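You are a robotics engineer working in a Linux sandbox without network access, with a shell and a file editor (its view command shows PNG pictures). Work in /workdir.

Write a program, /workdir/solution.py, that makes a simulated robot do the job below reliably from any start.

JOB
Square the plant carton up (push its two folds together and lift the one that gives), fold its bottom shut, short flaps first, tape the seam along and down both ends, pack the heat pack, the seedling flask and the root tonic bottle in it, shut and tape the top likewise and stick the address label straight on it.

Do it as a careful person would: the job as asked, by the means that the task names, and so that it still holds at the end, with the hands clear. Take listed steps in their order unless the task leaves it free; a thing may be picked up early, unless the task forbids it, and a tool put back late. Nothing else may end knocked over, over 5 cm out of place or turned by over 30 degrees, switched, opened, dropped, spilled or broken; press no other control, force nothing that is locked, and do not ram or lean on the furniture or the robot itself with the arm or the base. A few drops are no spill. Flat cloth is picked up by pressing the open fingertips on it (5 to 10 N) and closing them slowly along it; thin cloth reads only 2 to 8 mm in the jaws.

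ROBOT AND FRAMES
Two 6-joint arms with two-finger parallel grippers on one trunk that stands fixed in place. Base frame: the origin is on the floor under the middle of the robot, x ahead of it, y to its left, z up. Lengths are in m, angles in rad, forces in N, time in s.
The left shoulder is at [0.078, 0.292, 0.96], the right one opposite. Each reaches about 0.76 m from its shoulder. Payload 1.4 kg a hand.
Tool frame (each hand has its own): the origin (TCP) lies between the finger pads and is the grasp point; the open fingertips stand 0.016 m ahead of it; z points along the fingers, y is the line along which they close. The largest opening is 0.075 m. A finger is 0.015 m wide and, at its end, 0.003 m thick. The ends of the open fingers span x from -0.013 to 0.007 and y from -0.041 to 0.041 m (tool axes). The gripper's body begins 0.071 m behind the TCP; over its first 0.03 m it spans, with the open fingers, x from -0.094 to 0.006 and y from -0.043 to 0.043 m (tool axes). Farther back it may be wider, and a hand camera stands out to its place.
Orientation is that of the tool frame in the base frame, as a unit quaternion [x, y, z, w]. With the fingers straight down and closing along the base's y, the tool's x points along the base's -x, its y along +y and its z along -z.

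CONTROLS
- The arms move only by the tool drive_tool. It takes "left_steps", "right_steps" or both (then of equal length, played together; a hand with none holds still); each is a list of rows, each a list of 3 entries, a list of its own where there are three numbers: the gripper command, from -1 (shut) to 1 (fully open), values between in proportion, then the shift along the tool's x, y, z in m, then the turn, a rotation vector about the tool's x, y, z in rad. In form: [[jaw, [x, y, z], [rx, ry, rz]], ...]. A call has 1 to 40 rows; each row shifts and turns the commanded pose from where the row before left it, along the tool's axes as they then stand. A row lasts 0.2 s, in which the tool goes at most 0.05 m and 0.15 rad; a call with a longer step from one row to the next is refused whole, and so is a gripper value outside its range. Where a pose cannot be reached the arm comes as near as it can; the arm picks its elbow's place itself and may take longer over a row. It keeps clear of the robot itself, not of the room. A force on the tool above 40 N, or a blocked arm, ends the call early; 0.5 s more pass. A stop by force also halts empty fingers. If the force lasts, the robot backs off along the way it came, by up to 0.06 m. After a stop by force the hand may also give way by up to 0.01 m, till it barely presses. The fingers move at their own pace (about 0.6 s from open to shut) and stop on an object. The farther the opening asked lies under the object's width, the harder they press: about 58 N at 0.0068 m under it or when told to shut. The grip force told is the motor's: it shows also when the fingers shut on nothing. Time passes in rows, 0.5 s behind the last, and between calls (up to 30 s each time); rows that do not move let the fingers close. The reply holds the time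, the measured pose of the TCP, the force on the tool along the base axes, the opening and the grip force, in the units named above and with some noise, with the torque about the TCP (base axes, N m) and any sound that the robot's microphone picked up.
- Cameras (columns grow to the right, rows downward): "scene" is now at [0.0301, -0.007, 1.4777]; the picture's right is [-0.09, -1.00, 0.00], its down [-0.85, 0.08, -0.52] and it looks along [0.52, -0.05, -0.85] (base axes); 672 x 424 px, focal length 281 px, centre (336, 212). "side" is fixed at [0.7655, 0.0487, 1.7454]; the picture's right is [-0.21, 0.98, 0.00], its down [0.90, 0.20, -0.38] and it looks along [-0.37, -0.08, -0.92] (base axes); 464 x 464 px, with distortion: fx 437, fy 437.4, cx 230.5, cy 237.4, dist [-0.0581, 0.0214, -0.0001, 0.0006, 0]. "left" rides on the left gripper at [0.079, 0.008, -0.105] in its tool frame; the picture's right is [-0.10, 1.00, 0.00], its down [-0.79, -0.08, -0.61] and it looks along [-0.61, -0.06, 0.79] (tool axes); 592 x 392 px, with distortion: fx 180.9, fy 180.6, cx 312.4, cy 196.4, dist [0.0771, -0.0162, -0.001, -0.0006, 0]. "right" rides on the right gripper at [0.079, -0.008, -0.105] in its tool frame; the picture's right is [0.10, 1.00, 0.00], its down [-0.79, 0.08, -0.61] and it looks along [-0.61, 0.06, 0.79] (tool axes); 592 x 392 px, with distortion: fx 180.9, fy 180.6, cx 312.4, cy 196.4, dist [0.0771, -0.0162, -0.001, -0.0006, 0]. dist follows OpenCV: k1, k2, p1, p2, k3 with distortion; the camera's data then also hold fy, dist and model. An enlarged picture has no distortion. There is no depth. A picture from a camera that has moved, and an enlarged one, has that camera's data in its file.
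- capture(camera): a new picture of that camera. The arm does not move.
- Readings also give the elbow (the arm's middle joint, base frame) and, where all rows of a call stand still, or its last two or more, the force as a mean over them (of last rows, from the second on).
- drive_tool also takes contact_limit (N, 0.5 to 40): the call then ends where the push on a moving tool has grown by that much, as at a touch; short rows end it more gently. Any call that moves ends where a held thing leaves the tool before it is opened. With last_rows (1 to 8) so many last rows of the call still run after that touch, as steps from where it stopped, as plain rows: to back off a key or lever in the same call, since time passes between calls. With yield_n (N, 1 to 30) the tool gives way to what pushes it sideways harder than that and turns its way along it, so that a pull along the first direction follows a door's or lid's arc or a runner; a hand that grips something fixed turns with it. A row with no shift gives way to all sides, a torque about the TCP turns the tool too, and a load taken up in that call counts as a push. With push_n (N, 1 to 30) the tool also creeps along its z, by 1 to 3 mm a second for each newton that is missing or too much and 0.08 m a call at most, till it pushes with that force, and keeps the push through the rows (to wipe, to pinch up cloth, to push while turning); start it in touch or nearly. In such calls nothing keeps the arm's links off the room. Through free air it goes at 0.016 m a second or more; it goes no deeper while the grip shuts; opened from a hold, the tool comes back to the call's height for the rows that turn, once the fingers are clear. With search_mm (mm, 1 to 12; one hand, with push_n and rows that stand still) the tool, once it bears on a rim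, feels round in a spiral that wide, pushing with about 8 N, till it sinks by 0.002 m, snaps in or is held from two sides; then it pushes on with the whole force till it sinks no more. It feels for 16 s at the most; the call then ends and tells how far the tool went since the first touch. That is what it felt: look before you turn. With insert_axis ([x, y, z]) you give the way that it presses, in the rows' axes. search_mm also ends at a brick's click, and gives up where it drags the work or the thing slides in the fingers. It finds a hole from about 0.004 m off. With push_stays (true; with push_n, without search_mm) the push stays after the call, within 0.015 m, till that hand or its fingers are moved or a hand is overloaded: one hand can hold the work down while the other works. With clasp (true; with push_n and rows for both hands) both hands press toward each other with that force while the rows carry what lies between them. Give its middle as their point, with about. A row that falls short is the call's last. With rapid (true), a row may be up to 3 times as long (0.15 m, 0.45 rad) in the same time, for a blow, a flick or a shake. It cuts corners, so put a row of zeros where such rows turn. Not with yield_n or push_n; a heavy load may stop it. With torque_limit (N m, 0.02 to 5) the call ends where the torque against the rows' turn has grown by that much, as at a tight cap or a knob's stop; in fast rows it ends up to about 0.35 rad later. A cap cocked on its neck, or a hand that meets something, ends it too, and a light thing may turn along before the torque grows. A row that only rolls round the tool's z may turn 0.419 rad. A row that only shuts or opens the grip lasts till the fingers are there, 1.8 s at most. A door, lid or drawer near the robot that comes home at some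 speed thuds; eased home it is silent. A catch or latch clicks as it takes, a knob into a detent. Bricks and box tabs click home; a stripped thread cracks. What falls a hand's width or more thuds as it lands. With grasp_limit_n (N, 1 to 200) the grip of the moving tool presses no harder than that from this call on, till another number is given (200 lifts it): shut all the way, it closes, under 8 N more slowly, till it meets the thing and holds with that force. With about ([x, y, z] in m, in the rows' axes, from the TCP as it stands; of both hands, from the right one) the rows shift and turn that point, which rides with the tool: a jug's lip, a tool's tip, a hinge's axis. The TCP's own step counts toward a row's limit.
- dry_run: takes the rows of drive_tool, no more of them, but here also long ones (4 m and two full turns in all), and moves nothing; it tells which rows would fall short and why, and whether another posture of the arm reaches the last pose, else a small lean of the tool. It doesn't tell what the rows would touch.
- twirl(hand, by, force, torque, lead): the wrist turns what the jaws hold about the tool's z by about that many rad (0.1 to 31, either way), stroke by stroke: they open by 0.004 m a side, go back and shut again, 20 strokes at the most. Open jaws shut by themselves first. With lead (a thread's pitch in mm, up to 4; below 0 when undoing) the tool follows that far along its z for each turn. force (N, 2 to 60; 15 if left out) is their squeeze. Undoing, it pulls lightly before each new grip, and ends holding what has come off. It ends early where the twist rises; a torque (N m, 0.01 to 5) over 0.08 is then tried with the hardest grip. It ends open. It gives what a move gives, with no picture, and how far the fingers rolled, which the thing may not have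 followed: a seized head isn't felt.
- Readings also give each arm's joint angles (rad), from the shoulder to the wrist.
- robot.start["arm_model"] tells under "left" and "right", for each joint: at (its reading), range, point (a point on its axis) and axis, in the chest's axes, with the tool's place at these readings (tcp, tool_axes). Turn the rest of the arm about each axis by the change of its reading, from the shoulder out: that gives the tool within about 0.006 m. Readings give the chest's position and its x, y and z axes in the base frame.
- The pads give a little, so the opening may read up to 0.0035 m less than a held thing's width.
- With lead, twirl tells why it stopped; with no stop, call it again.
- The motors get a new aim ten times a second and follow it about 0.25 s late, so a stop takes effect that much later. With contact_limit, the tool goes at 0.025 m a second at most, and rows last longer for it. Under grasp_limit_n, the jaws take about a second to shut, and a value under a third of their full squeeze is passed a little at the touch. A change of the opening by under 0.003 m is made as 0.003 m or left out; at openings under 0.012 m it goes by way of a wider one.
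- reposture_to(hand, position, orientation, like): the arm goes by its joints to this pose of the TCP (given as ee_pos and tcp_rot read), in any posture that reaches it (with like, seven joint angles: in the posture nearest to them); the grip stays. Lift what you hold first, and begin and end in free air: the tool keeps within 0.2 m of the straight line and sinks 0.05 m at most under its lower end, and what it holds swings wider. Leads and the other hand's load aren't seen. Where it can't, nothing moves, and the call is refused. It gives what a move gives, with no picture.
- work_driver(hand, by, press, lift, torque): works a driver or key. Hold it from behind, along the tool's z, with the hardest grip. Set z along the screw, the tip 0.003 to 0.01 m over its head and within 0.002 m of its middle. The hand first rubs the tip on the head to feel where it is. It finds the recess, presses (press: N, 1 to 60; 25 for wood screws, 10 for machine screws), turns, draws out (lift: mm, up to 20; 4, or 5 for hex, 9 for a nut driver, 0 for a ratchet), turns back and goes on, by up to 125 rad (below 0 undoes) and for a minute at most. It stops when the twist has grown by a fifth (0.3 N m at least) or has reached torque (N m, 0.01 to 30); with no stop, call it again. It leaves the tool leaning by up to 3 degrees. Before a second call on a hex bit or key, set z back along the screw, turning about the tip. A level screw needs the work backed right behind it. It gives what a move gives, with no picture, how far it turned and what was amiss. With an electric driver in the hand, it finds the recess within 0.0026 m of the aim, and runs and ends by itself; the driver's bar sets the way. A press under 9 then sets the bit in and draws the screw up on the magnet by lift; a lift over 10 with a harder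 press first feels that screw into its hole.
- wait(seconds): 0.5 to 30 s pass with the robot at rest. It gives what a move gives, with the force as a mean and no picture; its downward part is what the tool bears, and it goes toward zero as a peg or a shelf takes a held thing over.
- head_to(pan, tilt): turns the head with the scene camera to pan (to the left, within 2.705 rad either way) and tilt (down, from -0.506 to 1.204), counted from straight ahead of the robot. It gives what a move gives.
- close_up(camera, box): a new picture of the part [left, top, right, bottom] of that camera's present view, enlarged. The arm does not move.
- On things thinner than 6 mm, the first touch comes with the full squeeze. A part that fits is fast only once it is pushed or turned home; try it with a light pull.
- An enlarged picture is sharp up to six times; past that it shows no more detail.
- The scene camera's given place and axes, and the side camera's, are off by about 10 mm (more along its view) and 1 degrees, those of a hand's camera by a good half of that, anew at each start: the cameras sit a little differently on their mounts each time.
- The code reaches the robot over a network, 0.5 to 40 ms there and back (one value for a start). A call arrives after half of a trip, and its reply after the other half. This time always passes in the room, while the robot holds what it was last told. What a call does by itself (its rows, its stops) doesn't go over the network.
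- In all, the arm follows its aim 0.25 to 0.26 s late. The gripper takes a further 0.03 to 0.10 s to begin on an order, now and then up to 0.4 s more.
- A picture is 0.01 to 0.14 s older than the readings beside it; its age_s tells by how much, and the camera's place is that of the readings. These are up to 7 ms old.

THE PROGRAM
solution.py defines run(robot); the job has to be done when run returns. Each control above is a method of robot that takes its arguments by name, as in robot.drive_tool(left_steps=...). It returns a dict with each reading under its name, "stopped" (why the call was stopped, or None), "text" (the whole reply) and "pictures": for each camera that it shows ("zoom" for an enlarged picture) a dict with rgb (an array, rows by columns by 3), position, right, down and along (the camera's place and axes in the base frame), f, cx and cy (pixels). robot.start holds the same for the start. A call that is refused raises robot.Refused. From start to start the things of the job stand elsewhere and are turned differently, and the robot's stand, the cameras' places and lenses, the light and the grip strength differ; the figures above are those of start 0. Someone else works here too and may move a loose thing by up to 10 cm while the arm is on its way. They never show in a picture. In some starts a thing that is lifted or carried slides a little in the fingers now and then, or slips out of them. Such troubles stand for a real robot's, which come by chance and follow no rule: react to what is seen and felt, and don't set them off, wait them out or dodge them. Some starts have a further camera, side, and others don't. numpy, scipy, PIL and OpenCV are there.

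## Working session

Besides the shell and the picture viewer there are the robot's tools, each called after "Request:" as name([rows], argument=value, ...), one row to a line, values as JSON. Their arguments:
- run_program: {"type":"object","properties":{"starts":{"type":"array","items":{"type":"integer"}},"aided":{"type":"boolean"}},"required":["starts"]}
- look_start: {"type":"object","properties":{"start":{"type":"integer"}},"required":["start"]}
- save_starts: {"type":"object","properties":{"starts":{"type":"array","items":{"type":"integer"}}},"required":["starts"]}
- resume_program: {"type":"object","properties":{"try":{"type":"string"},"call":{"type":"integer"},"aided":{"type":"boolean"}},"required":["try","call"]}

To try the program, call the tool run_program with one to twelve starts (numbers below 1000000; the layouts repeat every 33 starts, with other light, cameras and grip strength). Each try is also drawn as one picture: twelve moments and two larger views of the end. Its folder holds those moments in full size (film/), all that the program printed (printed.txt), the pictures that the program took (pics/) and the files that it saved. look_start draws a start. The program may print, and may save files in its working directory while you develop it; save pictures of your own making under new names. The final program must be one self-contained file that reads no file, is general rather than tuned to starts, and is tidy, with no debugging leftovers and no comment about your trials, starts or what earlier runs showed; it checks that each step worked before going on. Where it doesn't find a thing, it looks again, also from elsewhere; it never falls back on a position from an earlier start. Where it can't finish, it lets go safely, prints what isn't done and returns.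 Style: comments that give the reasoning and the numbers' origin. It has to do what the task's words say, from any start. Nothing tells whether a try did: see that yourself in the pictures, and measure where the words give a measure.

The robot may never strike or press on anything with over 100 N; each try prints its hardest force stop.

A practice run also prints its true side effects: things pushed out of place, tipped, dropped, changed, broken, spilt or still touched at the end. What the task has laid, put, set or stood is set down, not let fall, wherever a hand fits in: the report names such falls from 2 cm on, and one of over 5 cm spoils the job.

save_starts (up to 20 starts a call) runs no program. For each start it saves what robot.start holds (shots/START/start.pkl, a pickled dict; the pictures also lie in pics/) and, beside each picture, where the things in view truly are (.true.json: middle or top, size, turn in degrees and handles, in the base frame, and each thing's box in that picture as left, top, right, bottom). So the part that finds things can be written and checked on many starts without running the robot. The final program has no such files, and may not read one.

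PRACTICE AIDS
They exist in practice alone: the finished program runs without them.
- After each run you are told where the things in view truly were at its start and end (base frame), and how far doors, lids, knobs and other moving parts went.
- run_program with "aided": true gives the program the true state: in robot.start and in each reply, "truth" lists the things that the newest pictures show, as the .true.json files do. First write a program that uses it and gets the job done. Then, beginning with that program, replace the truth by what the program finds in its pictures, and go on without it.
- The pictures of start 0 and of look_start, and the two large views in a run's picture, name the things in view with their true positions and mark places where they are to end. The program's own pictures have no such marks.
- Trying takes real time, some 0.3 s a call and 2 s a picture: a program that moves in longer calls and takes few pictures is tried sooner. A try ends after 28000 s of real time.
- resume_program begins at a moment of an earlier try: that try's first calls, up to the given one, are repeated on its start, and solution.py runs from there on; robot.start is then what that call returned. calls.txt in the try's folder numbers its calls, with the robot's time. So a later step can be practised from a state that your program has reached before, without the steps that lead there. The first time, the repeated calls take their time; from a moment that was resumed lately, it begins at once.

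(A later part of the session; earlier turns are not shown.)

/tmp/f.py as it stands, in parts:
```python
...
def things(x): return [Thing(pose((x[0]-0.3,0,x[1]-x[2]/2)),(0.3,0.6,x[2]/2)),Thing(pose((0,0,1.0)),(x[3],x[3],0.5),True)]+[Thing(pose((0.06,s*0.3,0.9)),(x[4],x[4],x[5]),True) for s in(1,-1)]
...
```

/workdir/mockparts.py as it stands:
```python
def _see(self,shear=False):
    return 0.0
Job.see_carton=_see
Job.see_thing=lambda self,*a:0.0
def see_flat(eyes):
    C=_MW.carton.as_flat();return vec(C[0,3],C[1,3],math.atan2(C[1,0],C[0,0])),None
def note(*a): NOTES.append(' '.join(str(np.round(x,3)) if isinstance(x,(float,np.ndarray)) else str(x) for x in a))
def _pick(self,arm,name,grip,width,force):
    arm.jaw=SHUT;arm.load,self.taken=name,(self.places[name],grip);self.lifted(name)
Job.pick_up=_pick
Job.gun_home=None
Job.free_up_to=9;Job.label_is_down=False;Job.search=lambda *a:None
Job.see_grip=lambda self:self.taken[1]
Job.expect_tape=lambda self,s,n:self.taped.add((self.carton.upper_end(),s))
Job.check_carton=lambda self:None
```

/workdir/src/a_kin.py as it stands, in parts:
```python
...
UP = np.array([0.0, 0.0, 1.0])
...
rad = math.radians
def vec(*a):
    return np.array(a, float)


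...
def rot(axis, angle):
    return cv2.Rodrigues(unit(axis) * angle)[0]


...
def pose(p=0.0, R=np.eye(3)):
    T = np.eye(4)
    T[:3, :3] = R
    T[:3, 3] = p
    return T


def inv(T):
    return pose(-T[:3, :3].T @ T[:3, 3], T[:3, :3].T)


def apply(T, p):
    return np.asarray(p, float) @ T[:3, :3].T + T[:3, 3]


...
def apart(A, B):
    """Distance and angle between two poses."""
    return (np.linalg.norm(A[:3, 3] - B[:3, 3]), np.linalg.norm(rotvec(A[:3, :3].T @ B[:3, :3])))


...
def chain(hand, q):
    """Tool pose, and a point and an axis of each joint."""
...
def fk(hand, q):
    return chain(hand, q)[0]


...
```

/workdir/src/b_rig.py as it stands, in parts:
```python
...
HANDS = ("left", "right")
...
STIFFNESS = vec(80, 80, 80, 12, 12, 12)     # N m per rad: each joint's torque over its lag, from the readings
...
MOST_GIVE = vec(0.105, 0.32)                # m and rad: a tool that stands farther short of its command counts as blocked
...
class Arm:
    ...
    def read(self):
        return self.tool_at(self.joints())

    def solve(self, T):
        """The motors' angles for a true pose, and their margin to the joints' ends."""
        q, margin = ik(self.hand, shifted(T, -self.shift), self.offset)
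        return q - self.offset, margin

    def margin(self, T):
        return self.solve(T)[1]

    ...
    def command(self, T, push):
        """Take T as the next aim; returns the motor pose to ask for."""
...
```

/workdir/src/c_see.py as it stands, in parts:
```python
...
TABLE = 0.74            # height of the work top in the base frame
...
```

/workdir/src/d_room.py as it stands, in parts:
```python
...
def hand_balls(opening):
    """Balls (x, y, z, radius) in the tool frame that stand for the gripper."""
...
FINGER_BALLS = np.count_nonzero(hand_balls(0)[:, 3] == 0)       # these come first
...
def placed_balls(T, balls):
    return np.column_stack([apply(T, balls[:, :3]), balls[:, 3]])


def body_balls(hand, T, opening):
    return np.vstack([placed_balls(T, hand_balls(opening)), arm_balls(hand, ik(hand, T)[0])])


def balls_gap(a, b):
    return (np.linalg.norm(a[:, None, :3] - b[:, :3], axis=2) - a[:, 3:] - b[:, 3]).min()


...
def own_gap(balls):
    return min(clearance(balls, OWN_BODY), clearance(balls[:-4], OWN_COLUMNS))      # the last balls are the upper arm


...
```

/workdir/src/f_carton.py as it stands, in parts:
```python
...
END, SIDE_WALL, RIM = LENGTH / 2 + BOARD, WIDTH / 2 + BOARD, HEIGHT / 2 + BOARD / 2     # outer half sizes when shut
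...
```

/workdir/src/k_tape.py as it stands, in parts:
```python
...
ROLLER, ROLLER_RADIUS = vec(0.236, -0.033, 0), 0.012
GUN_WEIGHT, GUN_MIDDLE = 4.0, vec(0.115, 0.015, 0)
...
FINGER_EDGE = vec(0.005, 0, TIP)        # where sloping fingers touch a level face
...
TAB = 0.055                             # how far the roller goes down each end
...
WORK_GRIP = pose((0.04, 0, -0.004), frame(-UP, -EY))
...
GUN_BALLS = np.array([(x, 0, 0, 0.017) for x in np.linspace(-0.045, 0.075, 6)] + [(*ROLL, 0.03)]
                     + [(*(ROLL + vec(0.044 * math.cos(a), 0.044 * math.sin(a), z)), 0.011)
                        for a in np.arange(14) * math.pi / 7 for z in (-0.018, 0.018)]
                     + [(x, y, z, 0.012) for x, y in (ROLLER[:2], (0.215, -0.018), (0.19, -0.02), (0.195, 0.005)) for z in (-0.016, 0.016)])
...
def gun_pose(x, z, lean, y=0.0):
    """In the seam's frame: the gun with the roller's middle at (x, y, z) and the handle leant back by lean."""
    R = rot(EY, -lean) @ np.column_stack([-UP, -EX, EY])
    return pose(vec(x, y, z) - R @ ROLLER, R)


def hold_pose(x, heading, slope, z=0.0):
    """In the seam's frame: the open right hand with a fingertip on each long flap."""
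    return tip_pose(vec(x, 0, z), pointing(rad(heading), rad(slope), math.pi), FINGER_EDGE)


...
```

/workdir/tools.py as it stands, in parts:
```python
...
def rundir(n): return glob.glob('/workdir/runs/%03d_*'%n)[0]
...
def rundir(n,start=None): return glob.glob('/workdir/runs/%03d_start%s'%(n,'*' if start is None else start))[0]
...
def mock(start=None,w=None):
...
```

```bash
cd /workdir && for r in "92 42" "92 53" "92 65"; do echo == $r; ./lg $r . 2900 190 | sed -n '/===== 3/,$p' | grep -v "\] see \|^   I\|CKPT\|pinch [0-3] \|crease \[" | sed 's/fill//' | cut -c1-150 | head -42; done
```

```text
== 92 42
===== 3 stand it bottom up cpu 43
[272] carry 29 10 0.010102044922587011
[272] carry 21 7 -0.0035428524049056984
[272] carry 22 0 0.012072407604740498
[275] carton False [0.5237 0.2247 0.8185] 89.99470929910474 [41578]  0.945 off 0.0026
[290] carton False [0.4819 0.0013 0.871 ] 89.99470929910474 [42371, 41076]  0.929 off 0.0094
   T  [0.411, -0.003, 0.871] -88.0 90 {}
===== 4 fold the bottom's short flaps in cpu 46
[303] carton False [ 0.4819 -0.0019  0.871 ] 89.99470929910474 [68041]  0.961 off 0.0061
[312] carton False [0.4838 0.0025 0.871 ] 89.99470929910474 [63053, 58288]  0.954 off 0.0042
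   T  [0.413, -0.001, 0.871] -88.0 90 {}
===== 5 crease the bottom's far flap cpu 47
[317] crease (array([0.4838, 0.0025]), 1.5707963267948966) 0.012645815701294996
[319] carton False [0.4838 0.0025 0.871 ] 89.99470929910474 [61839]  0.956 off 0.0006
[322] pinch 0.003
[332] carton False [0.4831 0.0037 0.871 ] 89.99470929910474 [65233]  0.934 off 0.0013
   T  [0.411, 0.005, 0.871] -90.0 90 {}
===== 6 crease the bottom's near flap cpu 50
[337] crease (array([0.46, 0.01]), 1.0471975511965976) 0.0032625825094704753
[337] crease (array([0.46, 0.01]), 0.9075712110370514) 0.006320373689403506
[337] crease (array([0.46, 0.01]), 1.1868238913561442) 0.006320373689403506
[337] crease (array([0.48, 0.01]), 1.0471975511965976) 0.006320373689403506
[337] crease (array([0.48, 0.01]), 0.9075712110370514) 0.006320373689403506
[337] crease (array([0.48, 0.01]), 1.1868238913561442) 0.006320373689403506
[337] crease (array([0.5 , 0.01]), 1.0471975511965976) 0.006320373689403506
[337] crease (array([0.5 , 0.01]), 0.9075712110370514) 0.006320373689403506
[337] crease (array([0.5 , 0.01]), 1.1868238913561442) 0.006320373689403506
[339] carton False [0.4831 0.0037 0.871 ] 89.99470929910474 [65445]  0.936 off 0.0006
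[342] pinch 0.003
[352] carton False [0.4625 0.0112 0.871 ] 89.99470929910474 [31967]  0.937 off 0.0025
   T  [0.428, 0.078, 0.871] -149.0 90 {}
===== 7 shut and tape the bottom cpu 56
[367] pick gun 0.0219 0.022
[371] carton False [0.4637 0.0106 0.871 ] 89.99470929910474 [32518]  0.948 off 0.0019
[382] shut [ 0.0438  0.0024 -0.0015]
[384] held [ 0.04    0.0025 -0.002 ]
  !! call 386 drive_tool None ['left hand out of reach, approached as far as the arm can: row 22 (row 22: the arm would meet the other arm; short by 0
  !! call 387 drive_tool None ['left hand out of reach, approached as far as the arm can: row 1 (row 1: the arm would meet the other arm; short by 0.0
[387] MISHAP an arm was held back short of its aim
   T  [0.428, 0.079, 0.871] -149.0 90 {'Kb': 90.4, 'Kt': 0.8, 'bw': 91.8, 'Fb': 90.4, 'Ft': 0.9, 'Lb': 92.9, 'Lt': 0.0, 'lw': 88.2}
[408] carton False [ 0.5969 -0.0088  0.871 ] 89.99470929910474 [20557, 19430]  0.885 off 0.1487
[409] carton True [ 0.585  -0.0138  0.871 ] 89.99470929910474 [12397, 12565]  0.891 off 0.2597
== 92 53
===== 3 stand it bottom up cpu 35
[257] carry 1 17 0.008988562511837122
[257] carry 21 21 -0.0014859637735432502
[257] carry 1 13 0.015
[260] carton False [0.5195 0.118  0.8184] 87.84611756736415 [44356]  0.929 off 0.0006
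[271] carton False [0.4738 0.0019 0.871 ] 87.84611756736415 [46032, 43797]  0.931 off 0.0074
   T  [0.399, 0.005, 0.871] -89.0 90 {}
===== 4 fold the bottom's short flaps in cpu 38
[280] carton False [0.4744 0.0025 0.871 ] 87.84611756736415 [59251]  0.955 off 0.0012
  !! call 283 drive_tool stopped in row 3 (right hand): the held thing left the tool; the commanded pose is now the measured one []
[291] carton False [0.4756 0.0031 0.871 ] 87.84611756736415 [55912, 51754]  0.949 off 0.0036
   T  [0.401, 0.004, 0.871] -88.0 90 {}
===== 5 crease the bottom's far flap cpu 39
[296] crease (array([0.4756, 0.0031]), 1.5707963267948966) 0.017248381684238596
[298] carton False [0.4756 0.0025 0.871 ] 87.84611756736415 [57129]  0.953 off 0.0010
[302] pinch 0.0032
[312] carton False [0.4738 0.005  0.871 ] 87.84611756736415 [60837]  0.936 off 0.0025
   T  [0.397, 0.007, 0.871] -90.0 90 {}
===== 6 crease the bottom's near flap cpu 41
[317] crease (array([0.46, 0.01]), 1.0471975511965976) 0.006680038324471854
[317] crease (array([0.46, 0.01]), 0.9075712110370514) 0.006680038324471854
[317] crease (array([0.46, 0.01]), 1.1868238913561442) 0.0066800383244718774
[317] crease (array([0.48, 0.01]), 1.0471975511965976) 0.0066800383244718774
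[317] crease (array([0.48, 0.01]), 0.9075712110370514) 0.0066800383244718774
[317] crease (array([0.48, 0.01]), 1.1868238913561442) 0.0066800383244718774
[317] crease (array([0.5 , 0.01]), 1.0471975511965976) 0.0066800383244718774
[317] crease (array([0.5 , 0.01]), 0.9075712110370514) 0.0066800383244720075
[317] crease (array([0.5 , 0.01]), 1.1868238913561442) 0.006680038324472237
[319] carton False [0.4731 0.0031 0.871 ] 87.84611756736415 [62235]  0.939 off 0.0023
[321] pinch 0.0027
[332] carton False [0.4563 0.0031 0.871 ] 87.84611756736415 [28230]  0.908 off 0.0136
   T  [0.411, 0.066, 0.871] -145.0 90 {}
===== 7 shut and tape the bottom cpu 46
[347] pick gun 0.0217 0.022
[351] carton False [0.4575 0.0013 0.871 ] 87.84611756736415 [27389]  0.916 off 0.0052
[361] shut [ 0.0338 -0.0183 -0.0067]
[363] held [ 0.0452 -0.0139 -0.014 ]
[366] grip [-0.0008  0.     -0.0041] roller [ 0.0009  0.     -0.004 ] share 0.40
   G {'centre': [0.267, -0.115, 0.998], 'yaw': 23.0, 'tilt': 91, 'handles': [[0.268, -0.111, 1.093]]} tool [ 0.2784 -0.1128  1.0582]
  !! call 369 drive_tool None ['left hand out of reach, approached as far as the arm can: row 1 (row 1: the arm would meet the other arm; short by 0.0
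  !! call 370 drive_tool None ['left hand out of reach, approached as far as the arm can: row 1 (row 1: the arm would meet the other arm; short by 0.0
  !! call 371 drive_tool None ['left hand out of reach, approached as far as the arm can: row 1 (row 1: the arm would meet the other arm; short by 0.0
== 92 65
===== 3 stand it bottom up cpu 114
[1053] carry 29 1 0.015
[1056] carton False [0.5473 0.161  0.8185] 89.27851205519121 [49847]  0.956 off 0.0013
[1072] carton False [ 0.4813 -0.0013  0.871 ] 89.27851205519121 [43929, 41168]  0.940 off 0.0035
   T  [0.406, -0.006, 0.871] -89.0 90 {}
===== 4 fold the bottom's short flaps in cpu 115
[1082] carton False [ 0.4819 -0.0013  0.871 ] 89.27851205519121 [64785]  0.963 off 0.0006
[1091] carton False [ 0.4819 -0.0006  0.871 ] 89.27851205519121 [61593, 56930]  0.958 off 0.0018
   T  [0.407, -0.005, 0.871] -88.0 90 {}
===== 5 crease the bottom's far flap cpu 117
[1096] crease (array([ 0.4819, -0.0006]), 1.5707963267948966) 0.015630435829006514
   T  [0.407, -0.005, 0.871] -88.0 90 {}
<run_path>.Failed: the right arm cannot reach where it has to go
```

```bash
cd /workdir && sed -n 76,208p src/c_see.py; grep -n "def see_flat" -A22 src/e_cal.py
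```

```text
def along_edges(edges, spacing=0.008):
    """Sample points, tangents and inward directions of edges given as (from, to, inward)."""
    points, tangents, inward = [], [], []
    for a, b, inside in edges:
        a, b = np.asarray(a, float), np.asarray(b, float)
        n = max(2, int(np.linalg.norm(b - a) / spacing))
        points += [a + (b - a) * (i + 0.5) / n for i in range(n)]
        tangents += [unit(b - a)] * n
        inward += [np.asarray(inside, float)] * n
    return np.array(points), np.array(tangents), np.array(inward)


def find_edges(view, image, points, tangents, inward, reach, least, usable=None):
    """For each model point, the nearest strong step of the image across its edge, rising inward.

    Returns which points found one, where (pixels), and the edge's normal in the picture.
    """
    uv = view.project(points)
    t = view.project(points + 1e-3 * tangents) - uv
    t /= np.maximum(np.linalg.norm(t, axis=1, keepdims=True), 1e-9)
    normal = np.column_stack([-t[:, 1], t[:, 0]])
    normal *= np.where(np.sum((view.project(points + 1e-3 * inward) - uv) * normal, 1) < 0, -1, 1)[:, None]
    s = np.arange(-reach - 1.5, reach + 1.51, 0.5)
    grid = (uv[:, None] + s[None, :, None] * normal[:, None]).astype(np.float32)
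    profile = sum(cv2.remap(image, *np.moveaxis(grid + k * t[:, None].astype(np.float32), 2, 0), cv2.INTER_LINEAR)
                  for k in (-1, 0, 1)) / 3
    rise = profile[:, 4:] - profile[:, :-4]
    s = s[2:-2]
    best = np.argmax((rise * (1 - 0.5 * (s / (reach + 0.5)) ** 2))[:, 1:-1], 1) + 1
    rows = np.arange(len(uv))
    a, b, c = rise[rows, best - 1], rise[rows, best], rise[rows, best + 1]
    peak = s[best] + 0.25 * np.clip((a - c) / np.minimum(a - 2 * b + c, -1e-6), -1, 1)
    found = uv + peak[:, None] * normal
    ok = (b > least) & np.all((grid[:, [0, -1]] > 1) & (grid[:, [0, -1]] < view.size - 2), (1, 2))
    if usable is not None:
        ok &= cv2.remap(usable, *np.moveaxis(grid, 2, 0), cv2.INTER_NEAREST).min(1) > 0
    return ok, found, normal


def robust_fit(residual, x, sigma, rounds=3, scale=0.7):
    """Gauss-Newton on residual(x) in pixels with Cauchy weights; sigma is each unknown's spread about 0."""
    x, sigma = np.array(x, float), np.asarray(sigma, float)
    for _ in range(rounds):
        r = residual(x)
        J = np.column_stack([(residual(x + e) - r) / 1e-5 for e in np.eye(len(x)) * 1e-5])
        for _ in range(4):
            w = 1 / (1 + (r / scale) ** 2) / scale ** 2
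            step = -np.linalg.solve(J.T @ (J * w[:, None]) + np.diag(sigma ** -2), J.T @ (w * r) + x / sigma ** 2)
            x, r = x + step, r + J @ step
    return x


def nudged(T, x):
    """T shifted by x[:3] and turned by x[3:6] in its own axes."""
    return T @ pose(x[:3], cv2.Rodrigues(np.array(x[3:6], float))[0])


def flat_pose(x, y, yaw, z=TABLE):
    return pose((x, y, z), rot(UP, yaw))


# ---------------------------------------------------------- the flat carton
# Measured on the carton: inside 0.22 x 0.15, walls 0.111 high, flaps 0.075, board 0.0035 thick.
# Flat, its frame has x toward the top flaps (the printed arrow), y to the left and z = 0 on the work top.

LENGTH, WIDTH, HEIGHT, FLAP, BOARD = 0.22, 0.15, 0.111, 0.0755, 0.0035
FLAT_HALF = ((HEIGHT + 2 * FLAP) / 2, (LENGTH + WIDTH) / 2)
FLAT_TOP = 0.0125


def flat_edges():
    """Edges of the upper layer and of the printed arrow, with the side on which the lit card lies."""
    z, h = FLAT_TOP, FLAT_HALF[0]
    edges = []
    for s in (1, -1):
        edges += [((s * h, -0.180, z), (s * h, 0.030, z), -s * EX),
                  ((s * 0.060, -0.182, z), (s * 0.128, -0.182, z), EY),
                  ((s * 0.060, 0.032, z), (s * 0.126, 0.032, z), -EY),
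                  ((s * 0.060, 0.039, z - 0.0005), (s * 0.124, 0.039, z - 0.0005), EY),
                  ((s * 0.060, 0.182, 0.0075), (s * 0.124, 0.182, 0.0075), -EY),
                  ((-0.029, s * 0.0056, z), (0.003, s * 0.0056, z), s * EY),
                  ((0.0065, s * 0.0164, z), (0.032, s * 0.001, z), s * EY)]
    edges += [((-0.05, -0.185, z), (0.05, -0.185, z), EY)]
    return along_edges(edges, 0.006)


def card_mask(view):
    h, s, v = hsv_of(view.rgb)
    return ((h > 18) & (h < 42) & (s > 0.30) & (s < 0.72) & (v > 0.22)).astype(np.float32)


def plan_grid(x0, x1, y0, y1, z, cell):
    xs, ys = np.arange(x0, x1, cell), np.arange(y0, y1, cell)
    return np.stack(np.broadcast_arrays(xs[:, None], ys[None, :], z), -1)


def find_rectangle(mask, grid, half, yaws, rim):
    """Where in a plan view a rectangle is fullest and the rim round it emptiest: (x, y, turn), fill less rim."""
    cell = grid[1, 0, 0] - grid[0, 0, 0]
    k = np.arange(-math.ceil((math.hypot(*half) + rim) / cell), math.ceil((math.hypot(*half) + rim) / cell) + 1) * cell
    best = (None, -1.0)
    for yaw in yaws:
        c, s = math.cos(yaw), math.sin(yaw)
        out = np.maximum(np.abs(c * k[:, None] + s * k) - half[0], np.abs(c * k - s * k[:, None]) - half[1])
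        inside = np.clip(0.5 - out / cell, 0, 1)
        ring = np.clip(0.5 - (out - rim) / cell, 0, 1) - inside
        score = cv2.filter2D(mask, -1, inside / inside.sum() - ring / ring.sum(), borderType=cv2.BORDER_CONSTANT)
        row, col = np.unravel_index(np.argmax(score), score.shape)
        if score[row, col] > best[1]:
            best = (vec(*grid[row, col, :2], yaw), score[row, col])
    return best


def find_flat(view):
    """The card-coloured patch of the flat carton's size, or None."""
    grid = plan_grid(0.15, 0.80, -0.45, 0.50, TABLE + FLAT_TOP, 0.003)
    place, score = find_rectangle(view.sample(card_mask(view), grid), grid, FLAT_HALF, np.radians(np.arange(-60, 61, 2)),
                                  0.03)
    return place if score > 0.7 else None


def fit_flat(view, guess):
    """x, y and turn of the flat carton from its edges."""
    points, tangents, inward = flat_edges()
    image, x = blur(warmth(view.rgb), 0.8), np.zeros(3)
    for reach in (14, 7, 3):
        C = flat_pose(*(guess + x))
        ok, found, normal = find_edges(view, image, apply(C, points), tangents @ C[:3, :3].T, inward @ C[:3, :3].T,
                                       reach, 8)
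        x = robust_fit(lambda x: np.sum((view.project(apply(flat_pose(*(guess + x)), points)) - found) * normal, 1)[ok],
                       x, (0.05, 0.05, 0.3), scale=reach / 4)
    return guess + x

126:def see_flat(eyes):
127-    guess = find_flat(eyes.look())
128-    if guess is None:
129-        return None, None
130-    view = eyes.close(corners(flat_pose(*guess), FLAT_HALF), margin=0.06)
131-    return fit_flat(view, guess), view
132-
133-
134-def calibrate(rig, eyes):
135-    """Returns whether the offsets could be found."""
136-    guess, scene = see_flat(eyes)
137-    if guess is None:
138-        return False
139-    sightings, x = [], np.zeros(33)
140-    for hand in HANDS:
141-        for T in calibration_poses(hand, flat_pose(*guess), 9):
142-            rig.arm(hand).swing(T)
143-            view = eyes.look(hand)
144-            seen = sight_flat(view, flat_pose(*guess))
145-            if len(seen[0]) > 50:
146-                sightings.append((hand, rig.arm(hand).joints(), eyes.mount[hand], view, *seen))
147-        rig.arm(hand).swing(PARK[hand])
148-    after, _ = see_flat(eyes)
```

```bash
cd /workdir && cat > exp/h1.py <<'E'
exec(open('tools.py').read())
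for n,s,a,b in ((92,53,363,373),(92,42,384,388),(92,34,0,0),(92,36,0,0),(87,37,0,0)):
    rec=pickle.load(open(rundir(n,s)+'/rec.pkl','rb'));out=[]
    for r in rec:
        if r['name']!='drive_tool':continue
        B={h:body_balls(h,r['told'][h],r['last'][h+'_opening']) for h in HANDS}
        D=np.linalg.norm(B['left'][:,None,:3]-B['right'][:,:3],axis=2)-B['left'][:,3:]-B['right'][:,3]
        i,k=np.unravel_index(D.argmin(),D.shape)
        if D.min()<0.045 and r['n']>300: out.append('%d:%.3f(%d,%d)%s'%(r['n'],D.min(),i-len(D),k-len(D),'*' if 'other arm' in r['r']['text'] else ''))
    print(n,s,' '.join(out[:22]))
print(len(hand_balls(0)),FINGER_BALLS)
E
python exp/h1.py
```

```text
92 53 367:0.017(-126,-6) 368:0.013(-128,-6) 369:0.008(-127,-6)* 370:0.006(-127,-6)* 371:0.006(-127,-6)* 372:0.006(-127,-6)* 373:0.006(-127,-6) 374:0.010(-129,-6) 375:0.006(-129,-6) 376:0.018(-129,-7) 377:0.023(-129,-7) 378:0.035(-129,-7) 381:0.037(-129,-6) 384:0.026(-129,-7) 385:0.014(-130,-7) 387:0.020(-130,-8) 388:0.025(-132,-8) 389:0.033(-129,-7) 390:0.043(-129,-7)
92 42 
92 34 367:0.024(-128,-6) 368:0.036(-132,-6) 369:0.035(-132,-6) 370:0.033(-132,-6) 371:0.029(-131,-6) 372:0.036(-130,-6) 373:0.040(-131,-7) 374:0.040(-129,-7) 375:0.040(-129,-7) 384:0.042(-129,-7) 385:0.041(-132,-7)
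92 36 391:0.028(-128,-6) 392:0.031(-128,-6) 393:0.032(-128,-6) 394:0.032(-127,-6) 395:0.032(-129,-6) 396:0.035(-130,-6) 397:0.037(-131,-7) 398:0.038(-129,-7) 399:0.043(-129,-7) 402:0.042(-129,-6) 407:0.038(-129,-6) 408:0.038(-128,-7) 410:0.040(-130,-7) 411:0.044(-128,-8)
87 37 367:0.036(-130,-5) 368:0.035(-129,-5) 369:0.036(-129,-5) 370:0.038(-129,-5) 371:0.039(-129,-5) 372:0.043(-131,-6) 373:0.043(-129,-6) 374:0.042(-129,-6) 624:0.040(-126,-6) 625:0.039(-126,-6) 626:0.039(-126,-6) 627:0.042(-128,-6) 628:0.042(-132,-6) 629:0.041(-130,-6) 630:0.044(-129,-7) 631:0.043(-129,-6) 634:0.043(-129,-6) 640:0.044(-129,-6)
121 96
```

```bash
cd /workdir && cat > exp/h2.py <<'E'
exec(open('tools.py').read())
w=mock(4);L,R=w.rig.arms
for k in list(w.things):
    if k not in('leaflet',): del w.things[k]
def ev(xy,psi,x,h,sl,first=8,verbose=False):
    S=pose((*xy,TABLE+0.1875),rot(UP,rad(psi)))
    R.push_at=FINGER_EDGE;R.lead[:]=0;T=S@hold_pose(x,h,sl);R.aim=T;told=R.command(T,-15*UP)
    Bt=body_balls('right',told,0.075);Br=body_balls('right',T,0.075)
    L.weight,L.weight_at,L.push_at=GUN_WEIGHT,apply(inv(WORK_GRIP),GUN_MIDDLE),apply(inv(WORK_GRIP),ROLLER)
    gt=gr=ml=9
    for gx,gz,f in ((-END-0.037,-TAB,(0,0,0)),(-END-0.012,-TAB,(5.7,0,1)),(-END-0.012,0,(5.7,0,1)),(-END+0.01,0.012,(0,0,-1)),(-END+0.045,0.012,(0,0,-8))):
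        P=S@gun_pose(gx,gz,rad(first))@WORK_GRIP;L.aim=P;L.lead[:]=0;c=L.command(P,S[:3,:3]@vec(*f))
        gt=min(gt,balls_gap(body_balls('left',c,0.022),Bt));gr=min(gr,balls_gap(np.vstack([body_balls('left',P,0.022),placed_balls(P@inv(WORK_GRIP),GUN_BALLS)]),Br));ml=min(ml,L.margin(P),L.margin(c))
    hb=apply(inv(S),Br[:,:3]);over=(np.abs(hb[:,0])<END+0.005)&(np.abs(hb[:,1])<SIDE_WALL+0.005)&(Br[:,3]>0)
    q=R.solve(T)[0];tool,points,axes=chain('right',q);give=np.sum(axes*np.cross(apply(tool,FINGER_EDGE)-points,-15*UP),1)/STIFFNESS
    F=15/max(1,*(apart(tool,fk('right',q+give))/MOST_GIVE))
    return vec(gt,gr,min(R.margin(T),R.margin(told)),ml,own_gap(Bt),F)
if __name__=='__main__':
  for xy,psi,first in (((0.46,0.01),30,8),((0.46,0.03),30,8),((0.46,0.01),25,8),((0.46,0.01),35,8),((0.48,0.02),30,8),((0.46,0.01),30,3),((0.44,0.01),30,8)):
    for x,h,sl in ((0.04,60,28),(0.04,70,28),(0.04,60,22),(0.06,65,28),(0.04,70,36)):
        print(xy,psi,first,(x,h,sl),ev(xy,psi,x,h,sl,first).round(3))
E
python exp/h2.py
```

```text
(0.46, 0.01) 30 8 (0.04, 60, 28) [ 0.034  0.014  0.596  0.653  0.108 15.   ]
(0.46, 0.01) 30 8 (0.04, 70, 28) [ 0.035  0.023  0.338  0.653  0.099 15.   ]
(0.46, 0.01) 30 8 (0.04, 60, 22) [ 0.039  0.011  0.506  0.653  0.109 14.922]
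(0.46, 0.01) 30 8 (0.06, 65, 28) [ 0.032  0.035  0.364  0.653  0.099 15.   ]
(0.46, 0.01) 30 8 (0.04, 70, 36) [ 0.025  0.026  0.189  0.653  0.096 15.   ]
(0.46, 0.03) 30 8 (0.04, 60, 28) [ 0.04   0.014  0.619  0.593  0.106 14.901]
(0.46, 0.03) 30 8 (0.04, 70, 28) [ 0.042  0.023  0.302  0.593  0.097 15.   ]
(0.46, 0.03) 30 8 (0.04, 60, 22) [ 0.045  0.011  0.534  0.593  0.108 14.479]
(0.46, 0.03) 30 8 (0.06, 65, 28) [ 0.039  0.035  0.318  0.593  0.097 15.   ]
(0.46, 0.03) 30 8 (0.04, 70, 36) [ 0.032  0.026  0.138  0.593  0.094 15.   ]
(0.46, 0.01) 25 8 (0.04, 60, 28) [ 0.051  0.014  0.654  0.59   0.11  14.592]
(0.46, 0.01) 25 8 (0.04, 70, 28) [ 0.056  0.023  0.537  0.59   0.104 15.   ]
(0.46, 0.01) 25 8 (0.04, 60, 22) [ 0.056  0.011  0.573  0.59   0.111 14.182]
(0.46, 0.01) 25 8 (0.06, 65, 28) [ 0.052  0.035  0.54   0.59   0.103 15.   ]
(0.46, 0.01) 25 8 (0.04, 70, 36) [ 0.045  0.026  0.351  0.59   0.101 15.   ]
(0.46, 0.01) 35 8 (0.04, 60, 28) [ 0.015  0.014  0.546  0.715  0.104 15.   ]
(0.46, 0.01) 35 8 (0.04, 70, 28) [ 0.019  0.023  0.128  0.715  0.092 15.   ]
(0.46, 0.01) 35 8 (0.04, 60, 22) [ 0.023  0.011  0.449  0.715  0.106 15.   ]
(0.46, 0.01) 35 8 (0.06, 65, 28) [ 0.015  0.019  0.175  0.715  0.093 15.   ]
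(0.46, 0.01) 35 8 (0.04, 70, 36) [ 0.012  0.01   0.023  0.715  0.088 15.   ]
(0.48, 0.02) 30 8 (0.04, 60, 28) [ 0.033  0.014  0.527  0.657  0.103 15.   ]
(0.48, 0.02) 30 8 (0.04, 70, 28) [ 0.036  0.023  0.131  0.657  0.091 15.   ]
(0.48, 0.02) 30 8 (0.04, 60, 22) [ 0.038  0.011  0.509  0.657  0.104 14.681]
(0.48, 0.02) 30 8 (0.06, 65, 28) [ 0.033  0.035  0.155  0.657  0.091 15.   ]
(0.48, 0.02) 30 8 (0.04, 70, 36) [ 0.035  0.023 -0.018  0.657  0.083 15.   ]
(0.46, 0.01) 30 3 (0.04, 60, 28) [ 0.033  0.014  0.596  0.666  0.108 15.   ]
(0.46, 0.01) 30 3 (0.04, 70, 28) [ 0.036  0.023  0.338  0.666  0.099 15.   ]
(0.46, 0.01) 30 3 (0.04, 60, 22) [ 0.039  0.011  0.506  0.666  0.109 14.922]
(0.46, 0.01) 30 3 (0.06, 65, 28) [ 0.033  0.035  0.364  0.666  0.099 15.   ]
(0.46, 0.01) 30 3 (0.04, 70, 36) [ 0.025  0.026  0.189  0.666  0.096 15.   ]
(0.44, 0.01) 30 8 (0.04, 60, 28) [ 0.038  0.014  0.607  0.618  0.111 15.   ]
(0.44, 0.01) 30 8 (0.04, 70, 28) [ 0.041  0.023  0.506  0.618  0.104 15.   ]
(0.44, 0.01) 30 8 (0.04, 60, 22) [ 0.044  0.011  0.518  0.618  0.112 14.932]
(0.44, 0.01) 30 8 (0.06, 65, 28) [ 0.038  0.035  0.551  0.618  0.104 15.   ]
(0.44, 0.01) 30 8 (0.04, 70, 36) [ 0.032  0.026  0.371  0.618  0.102 15.   ]
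```

```bash
cd /workdir && cat > exp/h3.py <<'E'
exec(open('tools.py').read())
w=mock(4);L,R=w.rig.arms
def holdb(S,hold,F=15):
    R.push_at=FINGER_EDGE;R.lead[:]=0;T=S@hold_pose(*hold);R.aim=T;told=R.command(T,-F*UP)
    return body_balls('right',told,0.075),body_balls('right',T,0.075),min(R.margin(T),R.margin(told))
def phase(S,hold,way):
    Bt,Br,mr=holdb(S,hold) if hold else (None,None,9)
    L.weight,L.weight_at,L.push_at=GUN_WEIGHT,apply(inv(WORK_GRIP),GUN_MIDDLE),apply(inv(WORK_GRIP),ROLLER)
    gt=gr=ml=og=9
    for gx,gz,le,f in way:
        P=S@gun_pose(gx,gz,rad(le))@WORK_GRIP;L.aim=P;L.lead[:]=0;c=L.command(P,S[:3,:3]@vec(*f));Bl=body_balls('left',c,0.022)
        ml=min(ml,L.margin(P),L.margin(c));og=min(og,own_gap(Bl))
        if hold: gt=min(gt,balls_gap(Bl,Bt));gr=min(gr,balls_gap(np.vstack([body_balls('left',P,0.022),placed_balls(P@inv(WORK_GRIP),GUN_BALLS)]),Br))
    return '%3.0f %3.0f mr%.2f ml%5.2f o%3.0f'%(gt*1e3,gr*1e3,mr,ml,og*1e3)
def ev(xy,psi,H,h1=(0.05,65,28),h2=(-0.04,20,45),last=-52):
    S=pose((*xy,TABLE+H),rot(UP,rad(psi)))
    a=phase(S,h1,((-END-0.037,-TAB,8,(0,0,0)),(-END-0.012,-TAB,8,(5.7,0,1)),(-END-0.012,0,8,(5.7,0,1)),(-END+0.01,0.012,8,(0,0,-1)),(-END+0.045,0.012,8,(0,0,-8))))
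    b=phase(S,h2,((END-0.03,0.012,last,(0,0,-8)),(END+0.01,0.012,last,(0,0,-2)),(END+0.012,-0.012,last,(-5.7,0,0)),(END+0.012,-TAB,last,(-5.7,0,0)),(END+0.012,-TAB,last,(0,0,0)),(END+0.032,-TAB+0.01,last+10,(0,0,0)),(END+0.037,0.06,-25,(0,0,0))))
    return a+' | '+b
if __name__=='__main__':
  for H in (0.1875,0.118):
   for xy in ((0.46,0.01),(0.46,0.04),(0.44,0.01)):
    for psi in (15,20,25,30,35): print(H,xy,psi,ev(xy,psi,H))
E
python exp/h3.py
```

```text
0.1875 (0.46, 0.01) 15  80  26 mr0.71 ml 0.50 o 80 | 183  83 mr1.11 ml-0.58 o 72
0.1875 (0.46, 0.01) 20  70  26 mr0.65 ml 0.54 o 86 | 198  83 mr1.11 ml-0.36 o 72
0.1875 (0.46, 0.01) 25  53  26 mr0.59 ml 0.59 o 94 | 218  83 mr1.11 ml-0.13 o 78
0.1875 (0.46, 0.01) 30  33  26 mr0.46 ml 0.65 o101 | 221  83 mr1.10 ml 0.10 o 93
0.1875 (0.46, 0.01) 35  13  19 mr0.26 ml 0.71 o 90 | 219  83 mr1.07 ml 0.34 o100
0.1875 (0.46, 0.04) 15  86  26 mr0.75 ml 0.43 o 67 | 170  83 mr1.09 ml-0.56 o 72
0.1875 (0.46, 0.04) 20  77  26 mr0.69 ml 0.46 o 75 | 186  83 mr1.10 ml-0.35 o 72
0.1875 (0.46, 0.04) 25  62  26 mr0.55 ml 0.51 o 82 | 205  83 mr1.10 ml-0.13 o 78
0.1875 (0.46, 0.04) 30  44  26 mr0.38 ml 0.56 o 90 | 222  83 mr1.09 ml 0.09 o 93
0.1875 (0.46, 0.04) 35  24  26 mr0.20 ml 0.62 o100 | 220  83 mr1.07 ml 0.32 o100
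0.1875 (0.44, 0.01) 15  81  26 mr0.73 ml 0.46 o 74 | 186  83 mr1.05 ml-0.39 o 72
0.1875 (0.44, 0.01) 20  71  26 mr0.66 ml 0.50 o 81 | 202  83 mr1.04 ml-0.17 o 76
0.1875 (0.44, 0.01) 25  57  26 mr0.60 ml 0.56 o 89 | 223  83 mr1.04 ml 0.05 o 92
0.1875 (0.44, 0.01) 30  40  26 mr0.55 ml 0.62 o 89 | 221  83 mr1.04 ml 0.28 o 99
0.1875 (0.44, 0.01) 35  19  22 mr0.45 ml 0.68 o 78 | 219  83 mr1.06 ml 0.48 o105
0.118 (0.46, 0.01) 15  78  26 mr0.71 ml 0.31 o 55 | 196  83 mr0.96 ml-0.43 o 63
0.118 (0.46, 0.01) 20  65  26 mr0.65 ml 0.32 o 63 | 210  83 mr0.96 ml-0.21 o 64
0.118 (0.46, 0.01) 25  52  26 mr0.59 ml 0.34 o 74 | 229  83 mr0.96 ml 0.02 o 77
0.118 (0.46, 0.01) 30  39  26 mr0.54 ml 0.36 o 88 | 228  83 mr0.96 ml 0.26 o 87
0.118 (0.46, 0.01) 35  24  23 mr0.45 ml 0.39 o 90 | 225  83 mr0.98 ml 0.48 o 94
0.118 (0.46, 0.04) 15  86  26 mr0.75 ml 0.24 o 35 | 185  83 mr1.06 ml-0.41 o 63
0.118 (0.46, 0.04) 20  72  26 mr0.69 ml 0.28 o 46 | 198  83 mr1.05 ml-0.20 o 63
0.118 (0.46, 0.04) 25  59  26 mr0.63 ml 0.33 o 58 | 229  83 mr1.04 ml 0.03 o 77
0.118 (0.46, 0.04) 30  47  26 mr0.57 ml 0.35 o 69 | 229  83 mr1.05 ml 0.26 o 87
0.118 (0.46, 0.04) 35  31  26 mr0.38 ml 0.37 o 82 | 227  83 mr1.06 ml 0.42 o 93
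0.118 (0.44, 0.01) 15  80  26 mr0.73 ml 0.28 o 45 | 198  83 mr0.90 ml-0.23 o 63
0.118 (0.44, 0.01) 20  68  26 mr0.66 ml 0.33 o 57 | 225  83 mr0.89 ml-0.01 o 74
0.118 (0.44, 0.01) 25  55  26 mr0.60 ml 0.34 o 68 | 230  83 mr0.88 ml 0.22 o 85
0.118 (0.44, 0.01) 30  40  26 mr0.55 ml 0.36 o 77 | 228  83 mr0.89 ml 0.42 o 92
0.118 (0.44, 0.01) 35  27  26 mr0.51 ml 0.39 o 77 | 226  83 mr0.90 ml 0.48 o 98
```

```bash
cd /workdir && cat > exp/h4.py <<'E'
exec(open('exp/h3.py').read().split("if __name__")[0])
for H in (0.1875,0.118):
   for xy in ((0.445,0.05),(0.445,0.07),(0.42,0.05)):
    for psi in (24,29,34): print(H,xy,psi,ev(xy,psi,H,(0.05,62,27)))
E
python exp/h4.py
```

```text
0.1875 (0.445, 0.05) 24  70  23 mr0.69 ml 0.45 o 72 | 209  83 mr1.10 ml-0.03 o 84
0.1875 (0.445, 0.05) 29  54  23 mr0.62 ml 0.50 o 81 | 223  83 mr1.10 ml 0.18 o 96
0.1875 (0.445, 0.05) 34  36  23 mr0.49 ml 0.56 o 90 | 221  83 mr1.08 ml 0.39 o102
0.1875 (0.445, 0.07) 24  76  23 mr0.71 ml 0.41 o 62 | 196  83 mr1.09 ml-0.04 o 81
0.1875 (0.445, 0.07) 29  60  23 mr0.59 ml 0.45 o 72 | 221  83 mr1.09 ml 0.17 o 95
0.1875 (0.445, 0.07) 34  44  23 mr0.42 ml 0.50 o 82 | 222  83 mr1.07 ml 0.35 o102
0.1875 (0.42, 0.05) 24  72  23 mr0.71 ml 0.42 o 64 | 216  83 mr1.09 ml 0.20 o 96
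0.1875 (0.42, 0.05) 29  59  23 mr0.64 ml 0.47 o 76 | 224  83 mr1.09 ml 0.33 o102
0.1875 (0.42, 0.05) 34  44  23 mr0.58 ml 0.52 o 76 | 222  83 mr1.09 ml 0.39 o107
0.118 (0.445, 0.05) 24  64  23 mr0.69 ml 0.27 o 42 | 229  83 mr1.02 ml 0.12 o 82
0.118 (0.445, 0.05) 29  52  23 mr0.62 ml 0.33 o 56 | 230  83 mr1.02 ml 0.33 o 89
0.118 (0.445, 0.05) 34  41  23 mr0.57 ml 0.36 o 68 | 228  83 mr1.03 ml 0.39 o 95
0.118 (0.445, 0.07) 24  69  23 mr0.71 ml 0.21 o 27 | 220  83 mr1.09 ml 0.11 o 81
0.118 (0.445, 0.07) 29  56  23 mr0.65 ml 0.27 o 42 | 231  83 mr1.09 ml 0.30 o 89
0.118 (0.445, 0.07) 34  44  23 mr0.59 ml 0.33 o 57 | 229  83 mr1.09 ml 0.35 o 95
0.118 (0.42, 0.05) 24  69  23 mr0.71 ml 0.22 o 31 | 232  83 mr0.94 ml 0.28 o 90
0.118 (0.42, 0.05) 29  57  23 mr0.64 ml 0.29 o 48 | 231  83 mr0.94 ml 0.33 o 95
0.118 (0.42, 0.05) 34  44  23 mr0.58 ml 0.35 o 60 | 229  83 mr0.94 ml 0.39 o100
```

```bash
cd /workdir && ls runs/092_start53/*.png; ./mont 3 500 runs/092_start53/s_*step5.png runs/092_start53/s_*step6.png runs/092_start53/s_*step7.png runs/092_start42/s_*step7.png runs/092_start61/s_*step1.png runs/092_start65/s_*mishap.png; ./lg 92 65 "MISHAP|!!|drag|fetch|spot" 70 130 | head -50
```

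```text
runs/092_start53/film.png
runs/092_start53/s_096_step1.png
runs/092_start53/s_174_step2.png
runs/092_start53/s_257_step3.png
runs/092_start53/s_276_step4.png
runs/092_start53/s_296_step5.png
runs/092_start53/s_317_step6.png
runs/092_start53/s_337_step7.png
runs/092_start53/s_386_mishap.png
runs/092_start53/s_422_step7.png
[177] drag 0.07527804763449647 [0.0259 0.0966 0.    ]
[197] fetch heat pack -0.023652302963849493
[197] drag 0.03853674866840234 [0.0129 0.0483 0.    ]
[234] fetch heat pack -0.023652302963849493
[234] drag 0.173894223950546 [0.  0.2 0. ]
[254] fetch heat pack -0.023661823766958415
[254] drag 0.17388727499006162 [0.  0.2 0. ]
[279] fetch heat pack -0.03537276987226221
[279] drag 0.17268633664598593 [0.  0.2 0. ]
[304] fetch heat pack -0.03537477576537973
[304] drag 0.17263873753119263 [0.  0.2 0. ]
[323] fetch heat pack -0.03537455875746032
[323] drag 0.172597638248689 [0.  0.2 0. ]
[345] fetch heat pack -0.03538151961758997
[345] drag 0.17255452790854836 [0.  0.2 0. ]
[364] fetch heat pack -0.039212083085411596
[364] drag 0.1721245073145024 [0.  0.2 0. ]
  !! call 371 drive_tool stopped in row 4 (left hand): the force on the tool passed its limit at 40 N (the readings are from after
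[371] MISHAP stopped in row 4 (left hand): the force on the tool passed its limit at 40 N (the readings are from after the stop); 
[383] fetch heat pack -0.039214383884039514
[383] drag 0.1720938216039447 [0.  0.2 0. ]
[404] fetch heat pack -0.03921809654612897
[404] drag 0.1720432684132267 [0.  0.2 0. ]
[429] fetch heat pack -0.03125133707880162
[429] drag 0.16379454228423573 [0.  0.2 0. ]
[457] fetch heat pack -0.017566980203080874
[457] drag 0.19880172304507762 [-0.1     0.1732  0.    ]
[475] MISHAP the heat pack has been moved
[485] fetch heat pack -0.031170460458965085
[485] drag 0.15917064985524587 [0.  0.2 0. ]
[504] fetch heat pack -0.03117598771209646
[504] drag 0.15912820084300408 [0.  0.2 0. ]
[525] fetch heat pack -0.03478197516506897
[525] drag 0.15887694375026745 [0.  0.2 0. ]
[546] fetch heat pack -0.03477506646630671
[546] drag 0.15877536415989926 [0.  0.2 0. ]
[567] fetch heat pack -0.034777699304218236
[567] drag 0.1585106860333931 [0.  0.2 0. ]
[586] fetch heat pack -0.03476913514808254
[586] drag 0.15853936608222846 [0.  0.2 0. ]
[605] fetch heat pack -0.03480514805201622
[605] drag 0.1583840166758979 [0.  0.2 0. ]
[625] fetch heat pack -0.03478023072894085
[625] drag 0.15838849717775624 [0.  0.2 0. ]
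[647] fetch heat pack -0.03474160773934527
[647] drag 0.15853942413053582 [0.  0.2 0. ]
[670] fetch heat pack -0.03474494722892506
[670] drag 0.15847587024865056 [0.  0.2 0. ]
[690] fetch heat pack -0.034827590162967215
[690] drag 0.15819722990312884 [0.  0.2 0. ]
```

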